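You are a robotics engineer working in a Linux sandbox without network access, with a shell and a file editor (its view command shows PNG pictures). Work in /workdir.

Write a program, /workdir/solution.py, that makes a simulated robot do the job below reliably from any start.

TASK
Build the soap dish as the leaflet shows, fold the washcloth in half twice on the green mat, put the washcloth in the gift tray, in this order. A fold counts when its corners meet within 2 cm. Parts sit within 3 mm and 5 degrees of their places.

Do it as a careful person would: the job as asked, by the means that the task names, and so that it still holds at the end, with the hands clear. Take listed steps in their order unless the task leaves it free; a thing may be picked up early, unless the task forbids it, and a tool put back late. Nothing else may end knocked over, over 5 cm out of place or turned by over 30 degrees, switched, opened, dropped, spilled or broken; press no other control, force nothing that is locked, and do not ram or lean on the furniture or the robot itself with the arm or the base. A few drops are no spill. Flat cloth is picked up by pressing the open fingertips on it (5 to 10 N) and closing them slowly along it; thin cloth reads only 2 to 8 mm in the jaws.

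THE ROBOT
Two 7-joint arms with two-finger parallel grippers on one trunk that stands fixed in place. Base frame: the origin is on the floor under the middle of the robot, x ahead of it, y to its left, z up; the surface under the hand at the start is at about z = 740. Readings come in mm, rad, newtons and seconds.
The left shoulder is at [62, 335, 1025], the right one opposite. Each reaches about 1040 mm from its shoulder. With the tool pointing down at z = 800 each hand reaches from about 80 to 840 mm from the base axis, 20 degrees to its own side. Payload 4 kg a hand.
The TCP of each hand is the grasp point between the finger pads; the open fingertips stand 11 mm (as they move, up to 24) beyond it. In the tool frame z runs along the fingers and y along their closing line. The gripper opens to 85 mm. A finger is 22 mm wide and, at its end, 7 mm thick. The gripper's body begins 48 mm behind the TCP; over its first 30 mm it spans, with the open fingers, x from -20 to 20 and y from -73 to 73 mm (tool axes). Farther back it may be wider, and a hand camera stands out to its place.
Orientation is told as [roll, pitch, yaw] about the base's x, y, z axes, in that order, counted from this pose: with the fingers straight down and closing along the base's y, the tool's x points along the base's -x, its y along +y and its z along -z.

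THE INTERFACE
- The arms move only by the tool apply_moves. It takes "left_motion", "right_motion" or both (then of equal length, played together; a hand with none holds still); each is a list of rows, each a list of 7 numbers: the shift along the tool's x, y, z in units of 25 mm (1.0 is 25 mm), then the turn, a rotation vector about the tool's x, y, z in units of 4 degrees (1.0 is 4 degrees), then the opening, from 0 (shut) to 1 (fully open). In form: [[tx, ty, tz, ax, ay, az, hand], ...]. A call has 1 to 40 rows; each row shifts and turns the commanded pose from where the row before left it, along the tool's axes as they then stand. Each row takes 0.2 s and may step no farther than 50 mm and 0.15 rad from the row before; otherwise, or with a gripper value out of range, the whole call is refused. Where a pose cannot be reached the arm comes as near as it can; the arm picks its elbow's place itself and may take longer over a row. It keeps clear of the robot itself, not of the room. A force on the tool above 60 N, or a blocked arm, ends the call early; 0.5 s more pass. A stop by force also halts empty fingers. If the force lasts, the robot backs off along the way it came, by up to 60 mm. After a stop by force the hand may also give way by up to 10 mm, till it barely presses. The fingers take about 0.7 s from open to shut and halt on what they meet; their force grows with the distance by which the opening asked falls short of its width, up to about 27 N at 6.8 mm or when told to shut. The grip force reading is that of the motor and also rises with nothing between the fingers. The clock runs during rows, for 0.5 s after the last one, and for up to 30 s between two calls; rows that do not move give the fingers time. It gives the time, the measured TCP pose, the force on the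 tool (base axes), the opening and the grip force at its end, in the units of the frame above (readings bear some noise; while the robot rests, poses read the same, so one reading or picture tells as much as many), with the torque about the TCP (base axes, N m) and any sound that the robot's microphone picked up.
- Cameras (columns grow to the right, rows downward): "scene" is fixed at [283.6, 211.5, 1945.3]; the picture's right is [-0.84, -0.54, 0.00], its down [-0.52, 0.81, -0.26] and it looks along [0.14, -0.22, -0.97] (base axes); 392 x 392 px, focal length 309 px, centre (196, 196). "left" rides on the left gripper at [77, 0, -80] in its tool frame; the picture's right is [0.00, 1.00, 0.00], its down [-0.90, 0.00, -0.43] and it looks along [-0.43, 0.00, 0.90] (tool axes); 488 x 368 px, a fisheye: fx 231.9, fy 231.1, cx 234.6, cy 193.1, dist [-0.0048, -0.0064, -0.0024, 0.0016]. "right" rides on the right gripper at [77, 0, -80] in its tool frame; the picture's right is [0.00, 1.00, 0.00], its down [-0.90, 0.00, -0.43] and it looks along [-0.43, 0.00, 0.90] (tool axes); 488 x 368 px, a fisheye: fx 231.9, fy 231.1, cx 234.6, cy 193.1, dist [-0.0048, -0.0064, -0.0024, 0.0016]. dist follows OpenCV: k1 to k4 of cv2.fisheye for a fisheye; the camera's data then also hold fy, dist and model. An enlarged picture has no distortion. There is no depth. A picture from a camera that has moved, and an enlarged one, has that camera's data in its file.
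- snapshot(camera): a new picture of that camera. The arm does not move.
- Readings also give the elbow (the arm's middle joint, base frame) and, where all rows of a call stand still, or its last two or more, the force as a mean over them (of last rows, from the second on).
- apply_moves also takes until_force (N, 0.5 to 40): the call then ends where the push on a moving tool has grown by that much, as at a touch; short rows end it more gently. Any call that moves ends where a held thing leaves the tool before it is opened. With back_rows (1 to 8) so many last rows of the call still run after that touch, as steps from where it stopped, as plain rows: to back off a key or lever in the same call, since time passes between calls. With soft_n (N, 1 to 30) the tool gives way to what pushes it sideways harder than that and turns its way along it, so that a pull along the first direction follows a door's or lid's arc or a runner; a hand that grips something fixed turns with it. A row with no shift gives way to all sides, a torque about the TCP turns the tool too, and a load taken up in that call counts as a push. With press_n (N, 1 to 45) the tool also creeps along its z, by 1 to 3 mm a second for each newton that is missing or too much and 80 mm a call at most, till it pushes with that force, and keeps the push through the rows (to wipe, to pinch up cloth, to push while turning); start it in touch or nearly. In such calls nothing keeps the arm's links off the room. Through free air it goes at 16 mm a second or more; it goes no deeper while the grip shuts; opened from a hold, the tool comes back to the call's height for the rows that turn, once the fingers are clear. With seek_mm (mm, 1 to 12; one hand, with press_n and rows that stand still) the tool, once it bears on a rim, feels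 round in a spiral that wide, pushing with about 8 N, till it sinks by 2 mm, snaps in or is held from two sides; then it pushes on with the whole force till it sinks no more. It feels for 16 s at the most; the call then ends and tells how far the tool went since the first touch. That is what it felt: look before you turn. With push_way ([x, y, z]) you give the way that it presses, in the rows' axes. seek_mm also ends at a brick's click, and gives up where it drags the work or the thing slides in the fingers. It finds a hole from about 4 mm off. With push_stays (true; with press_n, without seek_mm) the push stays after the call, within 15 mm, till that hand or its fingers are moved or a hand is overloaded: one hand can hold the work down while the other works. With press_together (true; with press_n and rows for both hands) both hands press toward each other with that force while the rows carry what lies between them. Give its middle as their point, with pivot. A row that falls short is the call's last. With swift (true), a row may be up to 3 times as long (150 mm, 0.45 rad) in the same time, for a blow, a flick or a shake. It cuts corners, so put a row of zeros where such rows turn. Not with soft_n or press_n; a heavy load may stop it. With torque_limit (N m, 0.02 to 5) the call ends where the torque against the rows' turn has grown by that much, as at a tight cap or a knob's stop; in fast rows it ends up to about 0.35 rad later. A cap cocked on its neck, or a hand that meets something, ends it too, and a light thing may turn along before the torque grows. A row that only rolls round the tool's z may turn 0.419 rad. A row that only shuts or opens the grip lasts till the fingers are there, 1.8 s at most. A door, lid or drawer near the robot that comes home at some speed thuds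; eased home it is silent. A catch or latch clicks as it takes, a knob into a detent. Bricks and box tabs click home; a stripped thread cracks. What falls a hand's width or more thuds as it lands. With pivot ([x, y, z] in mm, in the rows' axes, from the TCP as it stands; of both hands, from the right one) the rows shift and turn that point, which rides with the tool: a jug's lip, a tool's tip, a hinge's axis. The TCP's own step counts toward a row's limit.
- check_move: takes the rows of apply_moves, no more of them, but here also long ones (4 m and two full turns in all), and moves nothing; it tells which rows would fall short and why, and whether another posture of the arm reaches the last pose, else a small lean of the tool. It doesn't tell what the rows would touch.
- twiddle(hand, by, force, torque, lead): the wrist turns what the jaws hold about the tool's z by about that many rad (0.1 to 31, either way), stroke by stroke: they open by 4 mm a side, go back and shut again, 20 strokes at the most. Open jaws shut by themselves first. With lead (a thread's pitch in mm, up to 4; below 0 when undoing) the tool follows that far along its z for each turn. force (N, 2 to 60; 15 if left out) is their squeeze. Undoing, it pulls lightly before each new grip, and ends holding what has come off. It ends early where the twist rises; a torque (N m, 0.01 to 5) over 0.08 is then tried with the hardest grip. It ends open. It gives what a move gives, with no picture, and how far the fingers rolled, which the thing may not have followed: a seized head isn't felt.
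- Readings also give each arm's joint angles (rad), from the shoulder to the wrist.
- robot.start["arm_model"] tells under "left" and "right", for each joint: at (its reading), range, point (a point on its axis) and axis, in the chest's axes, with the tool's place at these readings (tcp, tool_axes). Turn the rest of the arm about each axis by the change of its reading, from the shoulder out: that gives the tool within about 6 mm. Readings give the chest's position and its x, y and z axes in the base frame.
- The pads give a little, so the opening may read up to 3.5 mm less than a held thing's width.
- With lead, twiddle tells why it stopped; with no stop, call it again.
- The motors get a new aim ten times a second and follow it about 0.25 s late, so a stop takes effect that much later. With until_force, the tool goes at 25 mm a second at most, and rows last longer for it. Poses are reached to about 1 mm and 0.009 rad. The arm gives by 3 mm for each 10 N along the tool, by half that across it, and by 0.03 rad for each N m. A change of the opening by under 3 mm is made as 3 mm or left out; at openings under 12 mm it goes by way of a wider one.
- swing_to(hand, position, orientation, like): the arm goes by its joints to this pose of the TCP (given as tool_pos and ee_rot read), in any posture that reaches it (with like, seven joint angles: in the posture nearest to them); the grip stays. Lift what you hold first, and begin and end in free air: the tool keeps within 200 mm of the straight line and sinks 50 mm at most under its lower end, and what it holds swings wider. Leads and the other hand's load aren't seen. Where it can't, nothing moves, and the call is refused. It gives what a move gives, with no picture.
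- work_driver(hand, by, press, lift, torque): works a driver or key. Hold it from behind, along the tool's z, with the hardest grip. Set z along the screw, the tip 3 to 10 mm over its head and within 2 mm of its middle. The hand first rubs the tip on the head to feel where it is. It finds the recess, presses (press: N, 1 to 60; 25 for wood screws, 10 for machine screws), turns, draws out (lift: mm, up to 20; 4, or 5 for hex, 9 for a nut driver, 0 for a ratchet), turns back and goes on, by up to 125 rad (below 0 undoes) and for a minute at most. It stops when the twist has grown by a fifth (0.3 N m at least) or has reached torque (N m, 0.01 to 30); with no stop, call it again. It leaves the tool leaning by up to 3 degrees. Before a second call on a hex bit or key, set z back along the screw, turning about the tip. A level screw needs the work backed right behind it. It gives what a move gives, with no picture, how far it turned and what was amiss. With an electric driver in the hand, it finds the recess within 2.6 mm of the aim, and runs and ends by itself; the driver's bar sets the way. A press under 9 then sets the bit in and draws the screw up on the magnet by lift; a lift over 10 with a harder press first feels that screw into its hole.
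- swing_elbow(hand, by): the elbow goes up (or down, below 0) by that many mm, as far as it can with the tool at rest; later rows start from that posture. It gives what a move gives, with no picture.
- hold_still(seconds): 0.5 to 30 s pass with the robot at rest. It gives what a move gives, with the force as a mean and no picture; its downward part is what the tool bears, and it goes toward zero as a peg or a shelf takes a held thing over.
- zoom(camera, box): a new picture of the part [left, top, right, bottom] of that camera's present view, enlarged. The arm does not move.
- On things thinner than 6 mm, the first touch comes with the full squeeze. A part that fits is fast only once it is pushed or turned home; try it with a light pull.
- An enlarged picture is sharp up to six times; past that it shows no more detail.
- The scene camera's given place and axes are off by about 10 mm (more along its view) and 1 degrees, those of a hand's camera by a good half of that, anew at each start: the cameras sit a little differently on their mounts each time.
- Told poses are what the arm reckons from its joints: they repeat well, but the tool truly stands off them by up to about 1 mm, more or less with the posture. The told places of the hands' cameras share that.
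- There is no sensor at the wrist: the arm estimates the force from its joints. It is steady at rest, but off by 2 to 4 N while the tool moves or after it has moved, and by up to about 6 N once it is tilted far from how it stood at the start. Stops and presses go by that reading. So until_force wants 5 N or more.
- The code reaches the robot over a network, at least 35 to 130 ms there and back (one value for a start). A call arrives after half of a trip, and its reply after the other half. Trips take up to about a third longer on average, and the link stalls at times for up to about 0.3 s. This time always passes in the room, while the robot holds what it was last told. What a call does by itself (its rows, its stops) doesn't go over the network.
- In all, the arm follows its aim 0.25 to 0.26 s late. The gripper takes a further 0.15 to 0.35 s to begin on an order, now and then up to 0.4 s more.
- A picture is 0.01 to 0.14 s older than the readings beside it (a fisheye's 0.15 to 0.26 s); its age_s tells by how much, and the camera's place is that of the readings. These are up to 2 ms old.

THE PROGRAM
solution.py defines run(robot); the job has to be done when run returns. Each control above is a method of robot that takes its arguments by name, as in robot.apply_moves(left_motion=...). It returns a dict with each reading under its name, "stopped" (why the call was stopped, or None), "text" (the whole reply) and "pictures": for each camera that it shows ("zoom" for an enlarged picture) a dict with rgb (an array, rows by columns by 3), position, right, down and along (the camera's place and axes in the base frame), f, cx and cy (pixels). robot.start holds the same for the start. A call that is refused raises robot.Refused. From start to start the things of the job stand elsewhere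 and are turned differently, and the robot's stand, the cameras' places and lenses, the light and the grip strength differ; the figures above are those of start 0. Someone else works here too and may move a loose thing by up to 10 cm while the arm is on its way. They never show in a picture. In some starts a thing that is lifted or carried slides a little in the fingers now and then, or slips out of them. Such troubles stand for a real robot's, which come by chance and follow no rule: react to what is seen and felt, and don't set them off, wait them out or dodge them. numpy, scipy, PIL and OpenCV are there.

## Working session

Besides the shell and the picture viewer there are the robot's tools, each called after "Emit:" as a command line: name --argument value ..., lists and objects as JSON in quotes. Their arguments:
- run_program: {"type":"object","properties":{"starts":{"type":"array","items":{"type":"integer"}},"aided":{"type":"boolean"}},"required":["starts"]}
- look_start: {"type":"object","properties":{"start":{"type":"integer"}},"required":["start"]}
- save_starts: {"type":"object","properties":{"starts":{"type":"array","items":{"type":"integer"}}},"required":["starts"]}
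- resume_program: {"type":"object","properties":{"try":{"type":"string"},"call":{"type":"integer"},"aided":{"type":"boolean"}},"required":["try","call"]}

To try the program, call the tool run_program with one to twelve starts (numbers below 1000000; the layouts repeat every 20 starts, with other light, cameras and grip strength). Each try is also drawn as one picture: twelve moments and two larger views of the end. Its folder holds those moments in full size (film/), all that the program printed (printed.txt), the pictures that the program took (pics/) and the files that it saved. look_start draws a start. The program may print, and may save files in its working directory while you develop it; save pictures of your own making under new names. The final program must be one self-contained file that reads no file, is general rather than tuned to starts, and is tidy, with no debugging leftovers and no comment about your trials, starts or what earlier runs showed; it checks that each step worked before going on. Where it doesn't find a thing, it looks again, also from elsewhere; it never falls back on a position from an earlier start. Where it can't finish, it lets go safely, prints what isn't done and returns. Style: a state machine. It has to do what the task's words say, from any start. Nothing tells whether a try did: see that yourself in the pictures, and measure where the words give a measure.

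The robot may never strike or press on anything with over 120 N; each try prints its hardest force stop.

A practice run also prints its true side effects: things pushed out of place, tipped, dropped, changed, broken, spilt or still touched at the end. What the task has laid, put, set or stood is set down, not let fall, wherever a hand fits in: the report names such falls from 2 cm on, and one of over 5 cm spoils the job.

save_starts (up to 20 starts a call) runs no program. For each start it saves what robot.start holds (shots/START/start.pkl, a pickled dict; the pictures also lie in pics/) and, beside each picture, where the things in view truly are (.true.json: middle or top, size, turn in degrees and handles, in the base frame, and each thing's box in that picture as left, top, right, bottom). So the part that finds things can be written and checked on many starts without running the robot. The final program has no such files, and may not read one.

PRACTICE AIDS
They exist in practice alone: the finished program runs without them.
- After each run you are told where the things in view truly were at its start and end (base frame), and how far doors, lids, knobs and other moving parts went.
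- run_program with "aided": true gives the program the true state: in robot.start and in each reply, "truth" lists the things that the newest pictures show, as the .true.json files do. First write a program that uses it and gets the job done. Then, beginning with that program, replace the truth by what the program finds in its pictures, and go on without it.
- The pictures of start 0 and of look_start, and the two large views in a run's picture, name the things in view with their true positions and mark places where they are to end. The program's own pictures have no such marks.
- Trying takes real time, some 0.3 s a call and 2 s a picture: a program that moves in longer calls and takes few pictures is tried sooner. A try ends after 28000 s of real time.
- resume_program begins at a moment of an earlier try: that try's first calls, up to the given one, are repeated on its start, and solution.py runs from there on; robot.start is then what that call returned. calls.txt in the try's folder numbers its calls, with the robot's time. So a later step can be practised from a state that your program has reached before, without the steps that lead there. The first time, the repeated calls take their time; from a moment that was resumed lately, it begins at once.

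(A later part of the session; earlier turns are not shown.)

View /workdir/v/a.png

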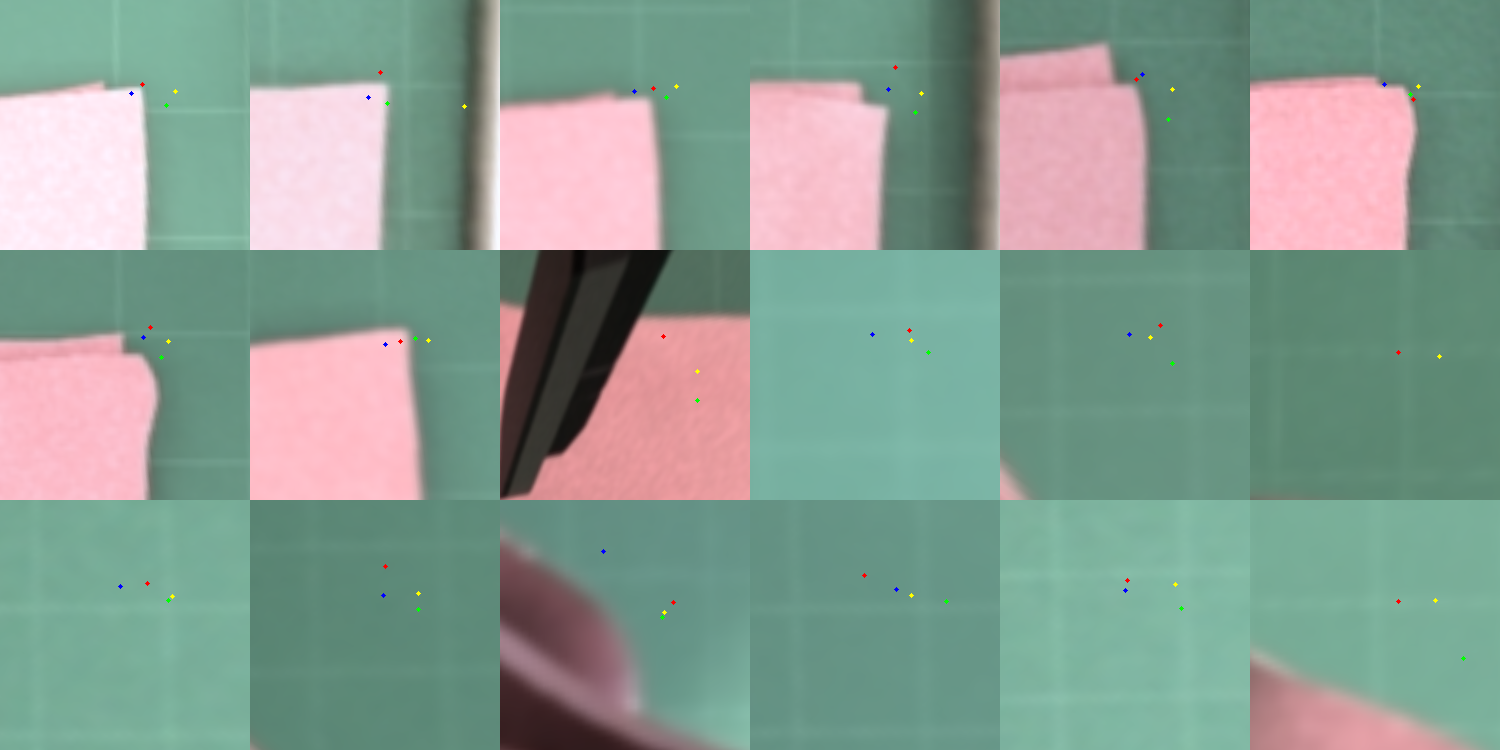

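```bash
cd /workdir; ls; ls src dev; wc -l src/*; cat src/s60_cloth*
```

```text
__pycache__
dev
pics
runs
shots
solution.py
src
src_bak_0910
src_bak_1250
start0
v
dev:
base.py
blank.png
build.sh
c1.py
c2.py
c3.py
c4.py
c5.py
c6.py
c7.py
c8.py
cl.sh
cm.sh
colstat.py
cz.py
e1.py
e2.py
e3.py
e4.py
e5.py
ff.sh
fitframe.py
fitframe2.py
fitframe3.py
fl.sh
fs.py
grid1.py
hook.py
lg.sh
m.sh
mont.py
off.py
pk.py
pk.sh
r.py
r2.py
sn.sh
st.py
stage.py
t1.py
t2.py
t3.py
t4.py
t5.py
v.py

src:
s10_head.py
s15_world.py
s20_vision.py
s25_plan.py
s27_shapes.py
s30_arms.py
s40_dish.py
s50_outline.py
s60_cloth.py
s90_job.py
   72 src/s10_head.py
   26 src/s15_world.py
  129 src/s20_vision.py
   89 src/s25_plan.py
  179 src/s27_shapes.py
  135 src/s30_arms.py
  375 src/s40_dish.py
  107 src/s50_outline.py
  353 src/s60_cloth.py
   83 src/s90_job.py
 1548 total

# ---------------------------------------------------------------- the washcloth

# A pinch presses with force and shuts the fingers from an opening; if they end less than least apart, they have missed.
# In a scoop the hand leans, so that the outer finger stays on the floor while the inner one stands on the cloth.
Pinch = namedtuple('Pinch', 'opening force least lean', defaults=[0.0])
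CORNER_PINCH = Pinch(36, 7, 2.5)
TOP_PINCH = Pinch(28, 6, 1.8)
PACK_PINCH = Pinch(66, 10, 5.5, 0.3)
CORNER_INSET = np.array([19.0, 17.0])   # from the edge that is taken, and from the side
FREE_FALL = 42.0                        # how high the fingers let go of a flap that is to spring flat
PACK_DEPTH = 50.0                       # how far from the corner the inner finger lands
LOOSE = 14.0                            # the opening at which the fingers have let go
SQUEEZED = 2.6                          # the thickness of a layer under a pressing finger

# A fold takes one end of the cloth the given way over to the other end, and lets go of it at a height.
# The hands splay apart to have room. In its lane, on the left side (1) or the right (-1), a hand scoops with its inner
# finger at an inset (from the end, from the side), and sets that point down with an offset (ahead, to the left) from its
# mirror image. The first fold's offsets leave the upper layer short at the end where the second fold pushes it out.
Fold = namedtuple('Fold', 'way pinch height splay lanes')
Lane = namedtuple('Lane', 'side inset offset')
FOLDS = [Fold(0.0, Pinch(39, 8, 1.5, 0.1), 15, 0.0,
              {'left': Lane(1, (36, 17), (2, -12)), 'right': Lane(-1, (36, 17), (12, -11))}),
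         Fold(-PI / 2, Pinch(52, 8, 3.0, 0.2), 27, 0.15,
              {'left': Lane(1, (46, 20), (6, 3)), 'right': Lane(-1, (46, 20), (6, 3))})]
ARC = [(0.15, 0.24), (0.4, 0.37), (0.58, 0.36), (1.0, 0.0)]         # a fold's way ahead and up, as shares of its length
MIDDLES = np.array([[0, 0], [1, 0], [1, -1]]) * CLOTH_SIDE / 4      # where each fold leaves the cloth's middle


def tip_pose(tip, z, yaw, pitch=0.0, roll=0.0, width=0.0):
    """The pose that puts the fingertips at this point and height."""
    place = pose(*tip[:2], z, yaw, pitch, roll)
    place[:3] -= tip_depth(width) * tool_axes(place)[:, 2]
    return place


def most_reachable(hand, options):
    """The first of these poses that the hand can reach and rise from; or the one that it comes nearest to."""
    return min(options, key=lambda place: shortfall(hand, place) + shortfall(hand, raised(place, max(MAT + 150 - place[2], 0))))


def reaching(hand, tip, z, yaw, lean=(0.0, 0.0)):
    """The pose with the shut fingertips at this point and height that leans one way, and on as far as reach needs."""
    options = []
    for extra in sorted(np.arange(-12, 13) * 0.05, key=abs):
        ahead, aside = turned(lean + extra * unit(bearing(hand, tip)), -yaw)
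        options.append(tip_pose(tip, z, yaw, -ahead, aside))
    return most_reachable(hand, options)


def opened(place, width, way=None):
    """The pose that keeps the fingertips at their depth when they open; and, given a way, the hind finger in its place."""
    _, closing, along = tool_axes(place).T
    shift = (tip_depth(0) - tip_depth(width)) * along
    if way is not None:
        shift = shift + closing * math.copysign(width / 2, closing[:2] @ unit(way))
    return place + pose(*shift)


def touching(hand, tip, z, yaw, width):
    """The pose with both open fingertips at this height, pitched as far as reach needs."""
    options = [tip_pose(tip, z, yaw, pitch, 0, width) for pitch in sorted(np.arange(-9, 10) * 0.05, key=abs)]
    return most_reachable(hand, options)


def closing(pinch):
    """The openings of a pinch, row by row."""
    return np.r_[np.linspace(pinch.opening, 0, math.ceil(pinch.opening / 5.2) + 1), 0, 0]


def nipping(hand, tip, z, yaw, pinch):
    """The path on which both fingers close in on a point of the cloth."""
    place = touching(hand, tip, z, yaw, pinch.opening)
    return [(place, width) for width in closing(pinch)]


def scooping(hand, tip, layers, yaw, lean, inward, pinch):
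    """The path on which the inner finger stays on a point of the cloth while the outer one turns up the cloth's end."""
    place = reaching(hand, tip, MAT, yaw, lean)
    slope = abs(tool_axes(place)[2, 1])
    return [(opened(raised(place, max(slope * width, layers * SQUEEZED)), width, inward + PI), width)
            for width in closing(pinch)]


def hand_for(point):
    return 'left' if point[1] > -60 else 'right'


class ClothStates:
    """The states that open, fold and pack the washcloth. Each returns the next state."""

    def plan_work(self):
        """Chooses the middle of a square of the mat that is clear of the dish and the tray."""
        taken = max(placed(shape.points, place)[:, 1].max() for shape, place in ((FRAME, self.frame), (TRAY, self.tray)))
        self.work = np.array([max(self.edge + 18, 350) + CLOTH_SIDE / 2, max(taken + CLOTH_SIDE / 2 + 45, 30)])
        self.spot = self.work + [0, 150] if self.spot is None else self.spot
        print('    work', self.work)  #DEV
        return self.find_cloth

    def view_cloth(self, spot):
        """The cloth's outline as seen from over a spot, or None; and whether that shows all of it."""
        arms, hand = self.arms, hand_for(spot)
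        place = within_reach(hand, lookout([max(spot[0] - 30, 350), spot[1]], 345, PI))
        arms.move({each: [place if each == hand else PARKED[each]] for each in HANDS}, width=FULL_WIDTH, rest=2)
        view = arms.look(hand, [*spot, MAT], 290)
        plan = Plan(view, spot, 300, (TRAY_FLOOR if self.over_tray(spot) else MAT) + CLOTH_THICK * 2 ** self.folds)
        patch = cloth_patch(plan, ~self.over_tray(plan.xy, 20) & (plan.xy[..., 0] > self.edge - 5))
        if patch is None:
            return None, False
        outline = Outline(plan, patch)
        hidden = view.behind_fingers(np.column_stack([outline.points, np.full(len(outline.points), MAT)]))
        return outline, plan.seen[plan.grown(patch, 3)].all() and not hidden.any()

    def see_cloth(self):
        """Gets the cloth's whole outline, looking first where it was last and then all over the mat."""
        around = [self.work + offset for offset in ([0, 250], [0, 0], [0, -300], [200, 200], [200, -200])]
        for spot in [self.spot] + around + [self.tray[:2]]:
            for _ in range(3):
                outline, whole = self.view_cloth(spot)
                if outline is None:
                    break
                spot = outline.middle
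                if whole:
                    self.cloth, self.spot = outline, spot
                    return outline
        raise Trouble('the washcloth was not found')

    def find_cloth(self):
        """Looks at the cloth and goes on with what it needs. Only folds that were made here and lie neatly count."""
        self.arms.relax()
        self.done -= {'folds', 'tray'}
        cloth = self.see_cloth()
        corners, stray = cloth.quad()  #DEV
        sides = length(corners - np.roll(corners, 1, axis=0)) if corners is not None else np.zeros(4)  #DEV
        print('    cloth', self.folds, cloth.folds(), cloth.middle.round(), 'area %.3f' % (cloth.area / CLOTH_SIDE ** 2), sides.round(), round(stray, 1))  #DEV
        self.report()  #DEV
        neat = cloth.folds() in range(self.folds + 1)
        self.folds = cloth.folds() if neat else 0
        if self.folds == 2:
            self.done.add('folds')
            return self.check_tray
        on_dish = outside(cloth.points, self.frame, self.frame[5], FRAME.half).min() < 5
        if on_dish or self.over_tray(cloth.points, 5).any():
            return self.shake_out
        return self.fold if neat else self.open_out

    def slide(self, turn, pivot, goal):
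        """Turns the cloth about a pivot and brings that to a goal, by pressing the open fingers on its middle."""
        arms, start = self.arms, self.cloth.middle
        end = goal + turned(start - pivot, turn)
        hand = hand_for(start)
        yaw = wrist_yaw(hand, start, turn / 2) - turn / 2
        first = touching(hand, start, MAT, yaw, 68)
        arms.travel(hand, raised(first, 70), width=68, rest=1)
        arms.go(hand, first, step=5, until_force=6)
        last = touching(hand, end, MAT, yaw + turn, 68)
        arms.go(hand, raised(last, arms.place(hand)[2] - first[2]), step=15, press_n=5)
        arms.go(hand, raised(last, 90))
        self.spot = end
        return self.find_cloth

    def pinch(self, paths, pinch):
        """Pinches up the cloth with each hand on its path, unless it has been moved. Tells whether all of them hold it."""
        arms, places = self.arms, {hand: path[0][0] for hand, path in paths.items()}
        arms.move({hand: [raised(places[hand], 110), raised(places[hand], 55)] if hand in places else [PARKED[hand]] * 2
                   for hand in HANDS}, width=pinch.opening, rest=2)
        if any(length(arms.place(hand) - raised(place, 55)) > 8 for hand, place in places.items()):
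            return False
        if not all(self.cloth.agrees(arms.look(hand, raised(place, -20), 110), place) for hand, place in places.items()):
            return False
        arms.move({hand: [raised(place, 12)] for hand, place in places.items()}, step=15, until_force=12)
        for hand, place in places.items():
            arms.go(hand, raised(place, -12), step=5, until_force=6)
        print('    touch', [((arms.place(hand) - places[hand])[2].round(1), arms.reading[hand + '_contact_force'][2]) for hand in places])  #DEV
        above = {hand: arms.place(hand)[2] - place[2] for hand, place in places.items()}
        arms.play({hand: [(raised(place, above[hand]), width) for place, width in path[1:]] for hand, path in paths.items()},
                  press_n=pinch.force)
        print('    pinch', [((arms.place(hand) - paths[hand][-1][0])[2].round(1), arms.reading[hand + '_contact_force'][2], arms.width(hand)) for hand in places])  #DEV
        arms.move({hand: [raised(arms.place(hand), 25)] for hand in places}, step=8)
        print('    lifted', [arms.width(hand) for hand in places])  #DEV
        return self.holds_cloth(places, pinch)

    def holds_cloth(self, hands, pinch):
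        return all(self.arms.width(hand) > pinch.least for hand in hands)

    def release(self, hands, opening=60, way=None):
        """Opens the fingers and draws them up and back. Given a way, they give room that way to what springs out."""
        arms = self.arms
        shift = pose(0, 0, 0) if way is None else pose(*opening / 2 * unit(way), 0)
        shares = np.r_[np.linspace(0.2, 1, 7), 1, 1]
        arms.play({hand: [(arms.place(hand) + share * shift, max(share * opening, arms.asked[hand])) for share in shares]
                   for hand in hands})
        back = {hand: pose(*-40 * unit(bearing(hand, arms.place(hand))), 110) for hand in hands}
        arms.move({hand: [raised(arms.place(hand), 30), arms.place(hand) + back[hand]] for hand in hands}, step=30)
        return self.find_cloth

    def unclasp(self, hands, way):
        """Opens each hand so that the flap in it falls the given way, and draws it up."""
        arms, paths = self.arms, {}
        for hand in hands:
            place = arms.place(hand) - pose(*LOOSE / 2 * unit(way), 0)
            paths[hand] = [(opened(place, width, way), width) for width in np.r_[LOOSE, LOOSE, np.linspace(LOOSE, 72, 11), 72, 72]]
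        arms.play(paths)
        self.film('open', hands)  #DEV
        arms.move({hand: [raised(arms.place(hand), 100)] for hand in hands}, step=25)
        return self.find_cloth

    def shake_out(self):
        """Lifts the cloth by the top layer at one corner, so that it falls open, and trails it onto the mat."""
        arms, cloth, hand = self.arms, self.cloth, hand_for(self.cloth.middle)
        self.folds = self.openings = 0
        options = [(cloth.middle, 0.0, -1.0)]
        options += [(corner.point + 32 * unit(corner.inward), corner.inward, corner.grade) for corner in cloth.corners]

        def merit(option):
            tip, _, grade = option
            rim = abs(outside(tip, self.tray, self.tray[5], TRAY.half))
            room = min(rim, outside(tip, self.frame, self.frame[5], FRAME.half), tip[0] - self.edge, 30)
            reach = shortfall(hand, touching(hand, tip, MAT, PI, 0))
            return grade + (room - reach) / 10 - sum(length(tip - old) < 20 for old in self.tried_tips)

        tip, inward, _ = max(options, key=merit)
        self.tried_tips.append(tip)
        yaw = wrist_yaw(hand, tip, inward + PI / 2)
        floor = TRAY_FLOOR if self.over_tray(tip) else MAT
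        if self.pinch({hand: nipping(hand, tip, floor + 2 * CLOTH_THICK, yaw, TOP_PINCH)}, TOP_PINCH):
            goal, top = self.work - [0, 110], MAT + math.sqrt(2) * CLOTH_SIDE + 30
            back = goal + [0, 330 if hand == 'left' else 120]
            route = [(tip, top), (back, top), (back, top - 80), (goal, MAT + FREE_FALL)]
            arms.go(hand, *[reaching(hand, point, z, yaw) for point, z in route], step=25)
            self.spot, self.tried_tips = self.work, []
        return self.release([hand])

    def open_out(self):
        """Takes the cloth by the corners of its near or far edge, lets it hang and lays it out."""
        edges = [edge for edge in self.cloth.edges() if edge[0] > 0.1]
        if not edges or self.openings >= 3:
            return self.shake_out
        grade, first, second = max(edges, key=lambda edge: edge[0] * (3 + abs(unit(heading(edge[2].point - edge[1].point))[1])))
        facing, middle = heading(second.point - first.point) - PI / 2, (first.point + second.point) / 2
        way = 0.0 if math.cos(facing) > -0.3 else PI
        turn = wrap(way - facing)
        depth = ((middle - self.cloth.points) @ unit(facing)).max()
        goal = self.work + unit(way) * min(depth, CLOTH_SIDE) / 2
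        paths, lanes = {}, {}
        for side, corner in ((-1, first), (1, second)):
            hand = 'left' if side * math.cos(way) > 0 else 'right'
            outward = corner.inward + side * 0.75 * PI
            tip = corner.point - turned(CORNER_INSET * [1, side], outward)
            yaw = wrist_yaw(hand, tip, outward + PI / 2 + wrap(way - outward) / 2) - wrap(way - outward) / 2
            paths[hand] = nipping(hand, tip, MAT + CLOTH_THICK, yaw, CORNER_PINCH)
            lanes[hand] = side * (CLOTH_SIDE / 2 - CORNER_INSET[1] - 4), yaw + wrap(way - outward)
        print('    edge %.2f' % grade, round(way), round(turn, 2), (goal - middle).round())  #DEV
        if abs(turn) > 0.8 or length(goal - middle) > 130 or any(shortfall(hand, paths[hand][0][0]) for hand in HANDS):
            self.openings += 0.5
            return self.slide(turn, middle, goal)
        self.openings += 1
        if self.pinch(paths, CORNER_PINCH):
            self.lay_out(lanes, way)
        return self.release(HANDS, 70, way)

    def lay_out(self, lanes, way):
        """Lifts the cloth till it hangs free, and trails it this way over the work square.
        lanes gives each hand's place to the left of the middle, and its yaw.
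        """
        arms, ahead, across = self.arms, unit(way), unit(way + PI / 2)
        hang = CLOTH_SIDE - CORNER_INSET[0] - CORNER_PINCH.opening / 2 + 10
        start = np.mean([arms.place(hand)[:2] for hand in HANDS], axis=0)
        goal = self.work + ahead * (hang - CLOTH_SIDE / 2 - 25)
        back = goal - ahead * (hang + 80)
        route = [(start + 0.3 * (back - start), 0.45 * hang, 0.9), (start + 0.7 * (back - start), hang + 25, 1),
                 (back, hang + 25, 1), (back + ahead * 90, hang - 20, 1), (goal - ahead * 30, FREE_FALL, 1), (goal, FREE_FALL, 1)]
        routes = {hand: [reaching(hand, point + across * aside * spread, MAT + z, yaw) for point, z, spread in route]
                  for hand, (aside, yaw) in lanes.items()}
        arms.move({hand: poses[:3] for hand, poses in routes.items()}, step=25)
        print('    hanging', [arms.width(hand) for hand in lanes])  #DEV
        arms.move({hand: poses[3:] for hand, poses in routes.items()}, step=20)
        print('    laid', [arms.width(hand) for hand in lanes])  #DEV
        self.spot = self.work

    def fold(self):
        """Takes one end of the cloth, carries it over in an arc and sets it down on the other end."""
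        arms, fold, (corners, _) = self.arms, FOLDS[self.folds], self.cloth.quad()
        first = np.argmin(turned(corners, -fold.way) @ [1, 1])
        back_right, front_right, front_left, back_left = np.roll(corners, -first, axis=0)
        way = heading(front_right + front_left - back_right - back_left)
        home, turn = self.work + MIDDLES[self.folds], wrap(fold.way - way)
        print('    lies', (corners.mean(0) - home).round(), round(turn, 2))  #DEV
        if length(corners.mean(0) - home) > 35 or abs(turn) > 0.25:
            return self.slide(turn, corners.mean(0), home)
        paths, arcs = {}, {}
        for hand, (side, inset, offset) in fold.lanes.items():
            start, end = (back_left, front_left) if side > 0 else (back_right, front_right)
            start = start + turned(np.multiply(inset, [1, -side]), way)
            span = end + turned(np.multiply(inset, [-1, -side]) + offset, way) - start
            yaw = wrist_yaw(hand, start, way - side * PI / 2, 2 * PI if fold.splay else PI)
            lean = turned([fold.pinch.lean, -side * fold.splay], way)
            paths[hand] = scooping(hand, start, 2 ** self.folds, yaw, lean, way, fold.pinch)
            arcs[hand] = [reaching(hand, start + ahead * span, MAT + fold.height + up * length(span), yaw, lean) for ahead, up in ARC]
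        if not self.pinch(paths, fold.pinch):
            return self.release(paths)
        self.film('pinched', paths)  #DEV
        arms.move(arcs, step=20, rest=1)
        self.film('down', paths)  #DEV
        self.folds, self.openings, self.open_way = self.folds + 1, 0, way + PI / 4
        self.spot = self.work + MIDDLES[self.folds]
        return self.unclasp(HANDS, way)

    def check_tray(self):
        """Finds the tray anew and sees whether the folded cloth lies within it."""
        self.tray = self.locate(TRAY, self.tray)
        print('    in tray', outside(self.cloth.points, self.tray, self.tray[5], TRAY.half).max().round())  #DEV
        if self.over_tray(self.cloth.points, -3).all():
            self.done.add('tray')
            return self.inspect_dish
        return self.shake_out if self.over_tray(self.cloth.points, 20).any() else self.pack

    def tray_pose(self, way, yaw, ahead, height):
        """The right tool's pose with its tips this far ahead of the cloth's place in the tray and this high over its floor.
        That place leaves room for the fingers at the end of the way.
        """
        middle = placed(np.r_[-np.sign(unit(way - self.tray[5])) * [28, 15], 0], self.tray)[:2]
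        return reaching('right', middle + ahead * unit(way), TRAY_FLOOR + height, yaw, -PACK_PINCH.lean * unit(way))

    def pack(self):
        """Scoops up the cloth by the corner where its layers end, and trails it along a diagonal into the tray."""
        arms, (corners, _) = self.arms, self.cloth.quad()
        corner = corners[np.argmax(corners @ unit(self.open_way))]
        way, half = heading(corner - corners.mean(0)), length(corner - corners.mean(0))
        out, lead, hang = unit(way), half - PACK_DEPTH, 2 * half - PACK_DEPTH
        inner = corner - PACK_DEPTH * out
        turn = min(wrap(self.tray[5] + np.arange(1, 8, 2) * PI / 4 - way), key=lambda turn: abs(turn) + shortfall(
            'right', pose(*self.tray[:2] + (lead + PACK_PINCH.lean * HAND_LENGTH) * unit(way + turn), MAT + 120)) / 30)
        yaw = wrist_yaw('right', inner, way + PI / 2 + turn / 2) - turn / 2
        print('    turn', round(turn, 2))  #DEV
        if not self.pinch({'right': scooping('right', inner, 4, yaw, -PACK_PINCH.lean * out, way + PI, PACK_PINCH)}, PACK_PINCH):
            return self.release(['right'])
        self.film('pinched', ['right'])  #DEV
        start, way, yaw = arms.place('right'), way + turn, yaw + turn
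        lift = [start + pose(*-out * back * hang, up) for back, up in ((0.3, 0.55 * hang), (0.6, hang + 20), (0.6, hang + 50))]
        arms.go('right', *lift, self.tray_pose(way, yaw, lead - hang, hang + 80), step=20, rest=2)
        self.film('hang', ['right'])  #DEV
        if not self.holds_cloth(['right'], TOP_PINCH):
            return self.release(['right'])
        sighted = TRAY.find(arms.look('right', self.tray, 300), self.tray[5])
        print('    tray now', [(place - self.tray)[:2].round() for place in sighted])  #DEV
        self.tray = sighted[0] if sighted else self.tray
        route = [(lead - hang, hang + 80), (lead - hang + 5, hang + 5), (lead - hang + 55, hang - 30), (lead - 15, 45), (lead, 23)]
        route = [self.tray_pose(way, yaw, *point) for point in route]
        arms.go('right', *route, step=15)
        self.film('down', ['right'])  #DEV
        self.spot, self.open_way = self.tray[:2], way
        return self.unclasp(['right'], way)
```

```bash
cd /workdir; cat src/s50_outline* ; cat src/s90_job*
```

```text
# ---------------------------------------------------------------- the cloth in pictures

CLOTH_SIDE = 266.0
CLOTH_THICK = 4.5
PACE = 2.0                      # between the points of an outline

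# The least and the greatest lengths of the sides, shortest first, of a cloth that lies neatly with no, one or two folds.
NEAT_SIDES = [([257] * 4, [285] * 4), ([124, 124, 258, 258], [142, 142, 283, 283]), ([125] * 4, [143] * 4)]

# A corner's index counts along the outline, inward is the heading of its bisector, and its grade
# tells from 0 to 1 how much it is like one of the cloth's own corners.
Corner = namedtuple('Corner', 'index point inward grade')


def cloth_patch(plan, bare):
    """The patch of cloth in a plan, or None. Glare counts as cloth only where bare says that nothing white lies."""
    pink = is_pink(plan.rgb)
    patches = plan.patches(plan.grown(plan.grown(pink | is_glaring(plan.rgb) & bare, -2), 2))[:5]
    patch = max(patches, key=lambda patch: (patch & pink).sum(), default=None)
    if patch is None or patch.sum() * plan.grain ** 2 < 2500 or (patch & pink).sum() * plan.grain ** 2 < 500:
        return None
    return ndimage.binary_fill_holes(plan.grown(plan.grown(patch, 2), -2))


class Outline:
    """The rim of the cloth as a plan shows it, running anticlockwise."""

    def __init__(self, plan, patch):
        self.plan, self.patch = plan, patch
        self.middle, self.area = plan.xy[patch].mean(0), patch.sum() * plan.grain ** 2
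        cells = max(cv2.findContours(patch.astype(np.uint8), cv2.RETR_EXTERNAL, cv2.CHAIN_APPROX_NONE)[0], key=len)
        rim = ndimage.gaussian_filter1d(plan.xy[cells[:, 0, 1], cells[:, 0, 0]], 1.5, axis=0, mode='wrap')
        rim = rim if cv2.contourArea(rim.astype(np.float32), oriented=True) > 0 else rim[::-1]
        run = np.r_[0, np.cumsum(length(np.diff(rim, axis=0)))]
        self.points = np.column_stack([np.interp(np.arange(0, run[-1], PACE), run, part) for part in rim.T])
        self.corners = self.find_corners()

    def chords(self, span):
        """From each point, the ways to the points that lie this far ahead and behind along the rim."""
        return [np.roll(self.points, side * round(span / PACE), axis=0) - self.points for side in (-1, 1)]

    def angles(self, span):
        """The inner angle at each point, measured over this span."""
        ahead, behind = (np.arctan2(chord[:, 1], chord[:, 0]) for chord in self.chords(span))
        return (behind - ahead) % (2 * PI)

    def find_corners(self):
        wide, close = self.angles(30), self.angles(8)
        both, ahead = wide + close, self.chords(30)[0]
        tips = np.flatnonzero((both == ndimage.minimum_filter1d(both, 21, mode='wrap')) & (wide < 2.3))
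        grades = np.clip((2.5 - close) / 0.6, 0, 1) * np.clip(1.4 - abs(wide - PI / 2) / 0.5, 0.2, 1)
        return [Corner(tip, self.points[tip], heading(ahead[tip]) + wide[tip] / 2, grades[tip]) for tip in tips]

    def between(self, first, second):
        """The rim from one corner on to another."""
        count = (second.index - first.index) % len(self.points)
        return np.roll(self.points, -first.index, axis=0)[:count + 1]

    def edge_grade(self, first, second):
        """How much the rim from one corner on to another is like one of the cloth's own edges."""
        rim = self.between(first, second)
        size = np.clip(1.5 - abs(len(rim) * PACE - CLOTH_SIDE) / 40, 0, 1)
        straightness = np.clip((length(rim[-1] - rim[0]) / (len(rim) * PACE) - 0.5) / 0.45, 0, 1)
        return size * straightness * math.sqrt(first.grade * second.grade)

    def edges(self):
        """All pairs of corners with their grades as the ends of an edge."""
        return [(self.edge_grade(*pair), *pair) for pair in itertools.permutations(self.corners, 2)]

    def quad(self):
        """The corners, anticlockwise, of four straight lines fitted to the rim; and how far the rim strays from them."""
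        middle, yaw, long, wide = tight_box(self.points)
        local, lines, stray = turned(self.points - middle, -yaw), [], 0.0
        sides = np.argmax(np.column_stack([local, -local]) - np.array([long, wide, long, wide]) / 2, axis=1)
        for side in range(4):
            out, along = turned(local[sides == side], -side * PI / 2).T
            if len(out) < 10:
                return None, math.inf
            slope, offset = np.polyfit(along, out, 1)
            stray = max(stray, abs(out - offset - slope * along).max())
            lines.append([*turned([1, -slope], side * PI / 2), offset])
        pairs = np.stack([lines, np.roll(lines, -1, axis=0)], 1)
        return middle + turned(np.linalg.solve(pairs[..., :2], pairs[..., 2:])[..., 0], yaw), stray

    def folds(self):
        """How many folds the cloth has, if it lies neatly; else None."""
        corners, stray = self.quad()
        if stray < 9:
            sides = np.sort(length(corners - np.roll(corners, 1, axis=0)))
            for folds, (least, most) in enumerate(NEAT_SIDES):
                if (sides > least).all() and (sides < most).all():
                    return folds
        return None

    def agrees(self, view, centre):
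        """Whether a later view shows the rim near a centre where it was."""
        near = length(self.points - centre[:2]) < 90
        inward = turned(np.subtract(*self.chords(8))[near], PI / 2)
        inward *= 11 / length(inward)[:, None]
        probes = np.stack([self.points[near] + inward, self.points[near] - inward])
        probes = np.dstack([probes, np.full(probes.shape[:2], MAT + 8)])
        shown = (view.shows(probes) & ~view.behind_fingers(probes.reshape(-1, 3)).reshape(2, -1)).all(0)
        colours = view.colours(view.project(probes))
        inside, beyond = (is_pink(colours) | is_glaring(colours))[0, shown], is_pink(colours)[1, shown]
        print('    agrees', shown.sum(), (inside & ~beyond).mean().round(2))  #DEV
        return shown.sum() > 5 and (inside & ~beyond).mean() > 0.6

# ---------------------------------------------------------------- the job

STEPS = {'dish': 'build the soap dish', 'folds': 'fold the washcloth twice', 'tray': 'put the washcloth in the tray'}
MOST_VISITS = 40


class Job(DishStates, ClothStates):
    """The state machine: what is known so far, and the states that begin and end the job."""

    def __init__(self, robot):
        self.arms = Arms(robot)
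        self.done, self.visits = set(), {}
        self.frame = self.tray = self.edge = None
        self.empty = list(POCKETS)                      # the pockets that have no slat yet
        self.parts, self.stock = [], []                 # the loose parts last seen, and those in the tray
        self.lump, self.ghosts = None, []               # a lump to take, and spots where there was none after all
        self.held = self.held_by = self.holding = None  # a part and the tool when it was taken, and the jaws' width
        self.just_set, self.misses, self.failed_grips = None, 0, []
        self.soap_aim = pose(0, 0, 0)                   # makes up for where the soap came to lie before
        self.work = self.spot = self.cloth = None       # where to fold, where to look, and the outline last seen
        self.folds, self.open_way = 0, None             # the folds made, and the way to the corner where the layers end
        self.openings, self.tried_tips = 0, []

    def get_ready(self):
        for hand in HANDS:
            self.arms.swing(hand, READY[hand])
        return self.calibrate

    def calibrate(self):
        """Learns each hand camera's mount and colour cast from three views of the mat."""
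        arms, views = self.arms, {hand: [] for hand in HANDS}
        ahead = 520 + 50 * ((self.visits['calibrate'] - 1) % 3)
        spots = {'left': (ahead, 190), 'right': (ahead, -240)}
        for twist, height in ((-1.4, 240), (0, 330), (1.4, 240)):
            arms.move({hand: [lookout(spots[hand], height, PI + twist * SIDE[hand])] for hand in HANDS},
                      width=FULL_WIDTH, rest=2)
            for hand in HANDS:
                views[hand].append(arms.look(hand, [*spots[hand], MAT], 0.9 * height))
        mounts = {hand: fit_mount(views[hand]) for hand in HANDS}
        if any(mount is None for mount in mounts.values()):
            return self.calibrate
        arms.mount, arms.gains = mounts, {hand: fit_gains(views[hand]) for hand in HANDS}
        arms.move({'left': [PARKED['left']], 'right': [READY['right']]})
        return self.survey

    def survey(self):
        self.tray = self.locate(TRAY, None)
        self.frame = self.locate(FRAME, self.tray - pose(150, 0, 0))
        self.edge = near_edge(self.arms.look('right', self.frame, 250))
        print('    edge', self.edge)  #DEV
        return self.inspect_dish

    def leave(self):
        """Sets down whatever the hands still hold and takes them clear of the work."""
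        arms = self.arms
        if self.holding:
            self.put_aside()
        for hand in HANDS:
            if arms.asked[hand] == 0:
                arms.go(hand, raised(arms.place(hand), MAT + 40 - arms.place(hand)[2]), step=5, until_force=6)
                self.release([hand])
            arms.travel(hand, PARKED[hand])

    def run(self, state):
        try:
            while state:
                name = state.__name__
                print(name, self.arms.reading['t'])  #DEV
                self.visits[name] = self.visits.get(name, 0) + 1
                if self.visits[name] > MOST_VISITS:
                    raise Trouble('too many tries at ' + name.replace('_', ' '))
                state = state()
        except (Trouble, self.arms.robot.Refused) as trouble:
            print('Stopped:', trouble)


def run(robot):
    job = Job(robot)
    job.run(job.get_ready)
    job.run(job.leave)
    for step, words in STEPS.items():
        print('Done:' if step in job.done else 'NOT done:', words)
```

```bash
cd /workdir; cat src/s10_head.py src/s15_world.py src/s20_vision.py src/s25_plan.py
```

```text
"""Builds the soap dish, folds the washcloth in half twice and lays it in the gift tray.

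Lengths are mm and angles rad, in the robot's base frame.
A pose is [x, y, z, roll, pitch, yaw].
"""
import copy
import itertools
import math
from collections import namedtuple

import cv2
import numpy as np
from scipy import ndimage
from scipy.optimize import least_squares
from scipy.spatial.transform import Rotation

PI = math.pi


# ---------------------------------------------------------------- geometry

def pose(x, y, z, yaw=0.0, pitch=0.0, roll=0.0):
    return np.array([x, y, z, roll, pitch, yaw], float)


def raised(place, height):
    return place + pose(0, 0, height)


def axes_of(place):
    """The axes of a thing at this pose, as columns."""
    return Rotation.from_euler('xyz', place[3:]).as_matrix()


def tool_axes(place):
    """The axes of a tool at this pose, as columns."""
    return axes_of(place) * [-1, 1, -1]


def unit(angle):
    return np.array([math.cos(angle), math.sin(angle)])


def heading(vector):
    return math.atan2(vector[1], vector[0])


def wrap(angle, period=2 * PI):
    return (angle + period / 2) % period - period / 2


def turned(vector, angle):
    c, s = unit(angle)
    return np.asarray(vector) @ np.array([[c, s], [-s, c]])


def length(vector):
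    return np.linalg.norm(vector, axis=-1)


def placed(points, place):
    """Points given in a thing's own axes, in the base frame."""
    return points @ axes_of(place).T + place[:3]


def follow(place, start, end):
    """Where a pose goes that is fixed to a thing which moves from start to end."""
    turn = axes_of(end) @ axes_of(start).T
    roll, pitch, yaw = Rotation.from_matrix(turn @ axes_of(place)).as_euler('xyz')
    rough = place[5] + end[5] - start[5]
    return pose(*(end[:3] + turn @ (place[:3] - start[:3])), rough + wrap(yaw - rough), pitch, roll)


# ---------------------------------------------------------------- the robot and the table

HANDS = ('left', 'right')
SIDE = {'left': 1, 'right': -1}
SHOULDER = {hand: np.array([62.0, 335.0 * SIDE[hand], 1025.0]) for hand in HANDS}
ARM_FOLDED = 250.0              # shoulder to wrist, at the least
ARM_REACH = 712.0               # ... and at the most
HAND_LENGTH = 310.0             # wrist to TCP
FULL_WIDTH = 85.0
CAMERA = np.array([77.0, 0.0, -80.0])
CAMERA_AXES = np.array([[0.0, 1.0, 0.0], [-0.902, 0.0, -0.431], [-0.431, 0.0, 0.902]]).T

MAT = 740.0
MAT_TINT = (-0.36, -0.13)
MAT_GRID = np.array([48.67, 50.53])


def tip_depth(width):
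    """How far the fingertips stand beyond the TCP at this opening."""
    return 24.0 - 13.0 * (width / FULL_WIDTH) ** 2.5


class Trouble(Exception):
    """The job can't go on."""


# ---------------------------------------------------------------- pictures

def tints(rgb):
    """Redness and blueness against green; neither changes in shade."""
    logs = np.log(np.asarray(rgb, np.float32) + 3)
    return logs[..., 0] - logs[..., 1], logs[..., 2] - logs[..., 1]


def is_green(rgb):
    red, blue = tints(rgb)
    return (red < -0.15) & (blue < 0.1)


def is_brown(rgb):
    """The frame's colour, also where it is so bright that its red is clipped."""
    red, blue = tints(rgb)
    return (red > np.where(rgb[..., 0] > 200, 0.2, 0.26)) & (blue < -0.15)


def is_tan(rgb):
    red, blue = tints(rgb)
    return (red > -0.02) & (red < 0.28) & (red - blue > 0.26) & (blue < -0.15) & (rgb[..., 1] > 30)


def is_violet(rgb):
    red, blue = tints(rgb)
    return (red > 0.08) & (blue > 0.2)


def is_pink(rgb):
    red, blue = tints(rgb)
    return (red > 0.12) & (blue > -0.13) & (blue < 0.7 * red) & (rgb[..., 0] > 40)


def is_glaring(rgb):
    """The cloth's colour where it is so bright that its red is clipped."""
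    red, blue = tints(rgb)
    return (rgb[..., 1] > 175) & (red > -0.08) & (blue > -0.08)


def is_white(rgb):
    red, blue = tints(rgb)
    return (red > -0.12) & (red < 0.13) & (abs(blue + 0.04) < 0.14) & (rgb[..., 1] > 60)


def is_pale(rgb):
    """A slat's colour, also where it glares."""
    red, blue = tints(rgb)
    return is_tan(rgb) & ~is_brown(rgb) | (rgb[..., 1] > 190) & (red > -0.12) & (red < 0.2) & (blue < 0.1)


def is_part(rgb):
    return is_pale(rgb) | is_violet(rgb)


def is_goods(rgb):
    return is_tan(rgb) | is_violet(rgb) | is_pink(rgb)


def is_nothing(rgb):
    return np.zeros(rgb.shape[:-1], bool)


def rays_meet(boxes, eye, points):
    """Which rays from the eye through the points meet any of the boxes."""
    rays = (points - eye)[:, None, :]
    rays = np.where(abs(rays) < 1e-9, 1e-9, rays)
    first, second = (boxes[:, 0] - eye) / rays, (boxes[:, 1] - eye) / rays
    enter, leave = np.minimum(first, second).max(2), np.maximum(first, second).min(2)
    return ((enter < leave) & (leave > 0)).any(1)


class View:
    """An enlarged picture with its camera and the gripper before it.

    mount is the camera's true shift and turn from its told place; gains undo its colour cast.
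    """

    def __init__(self, picture, mount, gains, tool, width):
        self.tool, self.width = tool, width
        self.rgb = cv2.GaussianBlur(picture['rgb'].astype(np.float32), (0, 0), 0.6) * gains
        self.focal = picture['f']
        self.centre = np.array([picture['cx'], picture['cy']]) - 0.5
        self.told_eye = np.array(picture['position'], float)
        self.told_axes = np.column_stack([picture['right'], picture['down'], picture['along']])
        self.remount(mount)

    def remount(self, mount):
        self.eye = self.told_eye + self.told_axes @ mount[:3]
        self.axes = self.told_axes @ Rotation.from_rotvec(mount[3:]).as_matrix()

    def project(self, points):
        local = (points - self.eye) @ self.axes
        return self.centre + self.focal * local[..., :2] / np.maximum(local[..., 2:], 1.0)

    def shows(self, points):
        """Which points lie within the picture."""
        pixels = self.project(points)
        return ((pixels > 4) & (pixels < np.array(self.rgb.shape[1::-1]) - 5)).all(-1)

    def on_level(self, pixels, z):
        """Where the rays through these pixels meet the level z."""
        rays = np.column_stack([(pixels - self.centre) / self.focal, np.ones(len(pixels))]) @ self.axes.T
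        return self.eye + rays * (z - self.eye[2]) / rays[:, 2:]

    def behind_fingers(self, points):
        """Which points the camera's own gripper hides."""
        axes, inner, tip = tool_axes(self.tool), self.width / 2 - 0.3, tip_depth(self.width) + 2
        boxes = [[[-12.5, side * inner, -100], [12.5, side * (inner + 14), tip]] for side in (-1, 1)]
        boxes += [[[-20, side * (inner + 2), -100], [20, side * 80, tip - 35]] for side in (-1, 1)]
        boxes.append([[-40, -40, -150], [22, 40, -46]])
        return rays_meet(np.sort(boxes, axis=1), (self.eye - self.tool[:3]) @ axes, (points - self.tool[:3]) @ axes)

    def without(self, parts):
        """This view with the parts blanked out."""
        hidden = np.zeros(self.rgb.shape[:2], np.uint8)
        for shape, place in parts:
            corners = placed(shape.points + 1.5 * np.sign(shape.points), place)
            cv2.fillConvexPoly(hidden, cv2.convexHull(self.project(corners).round().astype(np.int32)), 1)
        view = copy.copy(self)
        view.rgb = np.where(hidden[..., None], np.float32('nan'), self.rgb)
        return view

    def colours(self, pixels):
        """The colours at these pixels; black outside the picture."""
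        grid = pixels.astype(np.float32)
        return cv2.remap(self.rgb, grid[..., 0], grid[..., 1], cv2.INTER_LINEAR)


# ---------------------------------------------------------------- plans: pictures seen from straight above

class Plan:
    """A view redrawn as a square map of the level z; rows run along x and columns along y."""

    def __init__(self, view, centre, half, z, grain=1.0):
        self.grain = grain
        self.origin = np.asarray(centre[:2], float) - half
        steps = np.arange(round(2 * half / grain)) * grain
        self.xy = self.origin + np.stack(np.meshgrid(steps, steps, indexing='ij'), -1)
        self.pixels = view.project(np.dstack([self.xy, np.full(self.xy.shape[:2], z)]))
        self.rgb = view.colours(self.pixels)
        self.seen = np.pad(self.rgb[1:-1, 1:-1].any(2), 1)

    def disc(self, radius):
        size = 2 * round(radius / self.grain) + 1
        return cv2.getStructuringElement(cv2.MORPH_ELLIPSE, (size, size))

    def grown(self, mask, by):
        change = cv2.dilate if by > 0 else cv2.erode
        return change(mask.astype(np.uint8), self.disc(abs(by))) > 0

    def patches(self, mask):
        """The connected patches of a mask, the largest first."""
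        labels, count = ndimage.label(mask)
        return sorted((labels == label + 1 for label in range(count)), key=np.sum, reverse=True)


def tight_box(points):
    """The middle, the direction of the long sides, the length and the width of the least box round points."""
    middle, size, degrees = cv2.minAreaRect(points.astype(np.float32))
    return np.array(middle), math.radians(degrees) + PI / 2 * (size[0] < size[1]), max(size), min(size)


def near_edge(view):
    """Where the mat begins along x."""
    plan = Plan(view, view.eye, 320, MAT, 2.0)
    return plan.xy[plan.grown(is_green(plan.rgb), -4).sum(1) > 20, 0, 0].min() - 4


def grid_marks(view):
    """Pixels that lie on the mat's printed lines, and for each the axis that its line crosses."""
    plan = Plan(view, view.eye, 0.75 * (view.eye[2] - MAT), MAT, 0.5)
    bare = plan.grown(plan.grown(is_green(cv2.blur(plan.rgb, (5, 5))), 1), -7)
    shade = np.log(plan.rgb.sum(2) + 10)
    pixels, axes = [], []
    for axis in range(2):
        ridge = -ndimage.gaussian_filter1d(ndimage.uniform_filter1d(shade, 50, 1 - axis), 2.0, axis, order=2)
        ridge *= ndimage.minimum_filter1d(bare, 50, 1 - axis)
        if not ridge.any():
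            continue
        peaks = (ridge == ndimage.maximum_filter1d(ridge, 61, axis)) & (ridge > 2.5 * ridge[ridge != 0].std())
        peaks &= np.indices(peaks.shape)[1 - axis] % 30 == 0
        pixels.extend(plan.pixels[peaks])
        axes.extend([axis] * peaks.sum())
    return np.reshape(pixels, (-1, 2)), np.array(axes, int)


def fit_mount(views):
    """Finds how a camera sits on its hand from views of the mat's grid. Gives None if they don't tell."""
    marks = [grid_marks(view) for view in views]
    if min(np.bincount(axes, minlength=2).min() for _, axes in marks) < 8:
        return None

    def offsets(mount, origin):
        found = []
        for view, (pixels, axes) in zip(views, marks):
            view.remount(mount)
            across = view.on_level(pixels, MAT)[np.arange(len(axes)), axes]
            found.append(wrap(across - origin[axes], MAT_GRID[axes]))
        return np.concatenate(found)

    axes = np.concatenate([axes for _, axes in marks])
    phases = np.exp(2j * PI * offsets(np.zeros(6), np.zeros(2)) / MAT_GRID[axes])
    origin = [np.angle(phases[axes == axis].sum()) / (2 * PI) * MAT_GRID[axis] for axis in range(2)]
    guess = np.r_[np.zeros(6), origin]
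    for tolerance in (6.0, 2.0, 0.6):
        guess = least_squares(lambda x: np.r_[offsets(x[:6], x[6:]), x[:3] / 30, x[3:6] * 20], guess,
                              loss='cauchy', f_scale=tolerance, x_scale=[1, 1, 1, 0.005, 0.005, 0.005, 1, 1]).x
    print('mount', guess[:3].round(2), np.degrees(guess[3:6]).round(2), len(axes), np.median(abs(offsets(guess[:6], guess[6:]))).round(2))  #DEV
    return guess[:6] if np.median(abs(offsets(guess[:6], guess[6:]))) < 1.0 else None


def fit_gains(views):
    """The factors on red, green and blue that give the mat its plain colour."""
    red, blue = np.median(tints(np.concatenate([view.rgb[is_green(view.rgb)] for view in views])), axis=1)
    return np.exp([MAT_TINT[0] - red, 0, MAT_TINT[1] - blue]).astype(np.float32)
```

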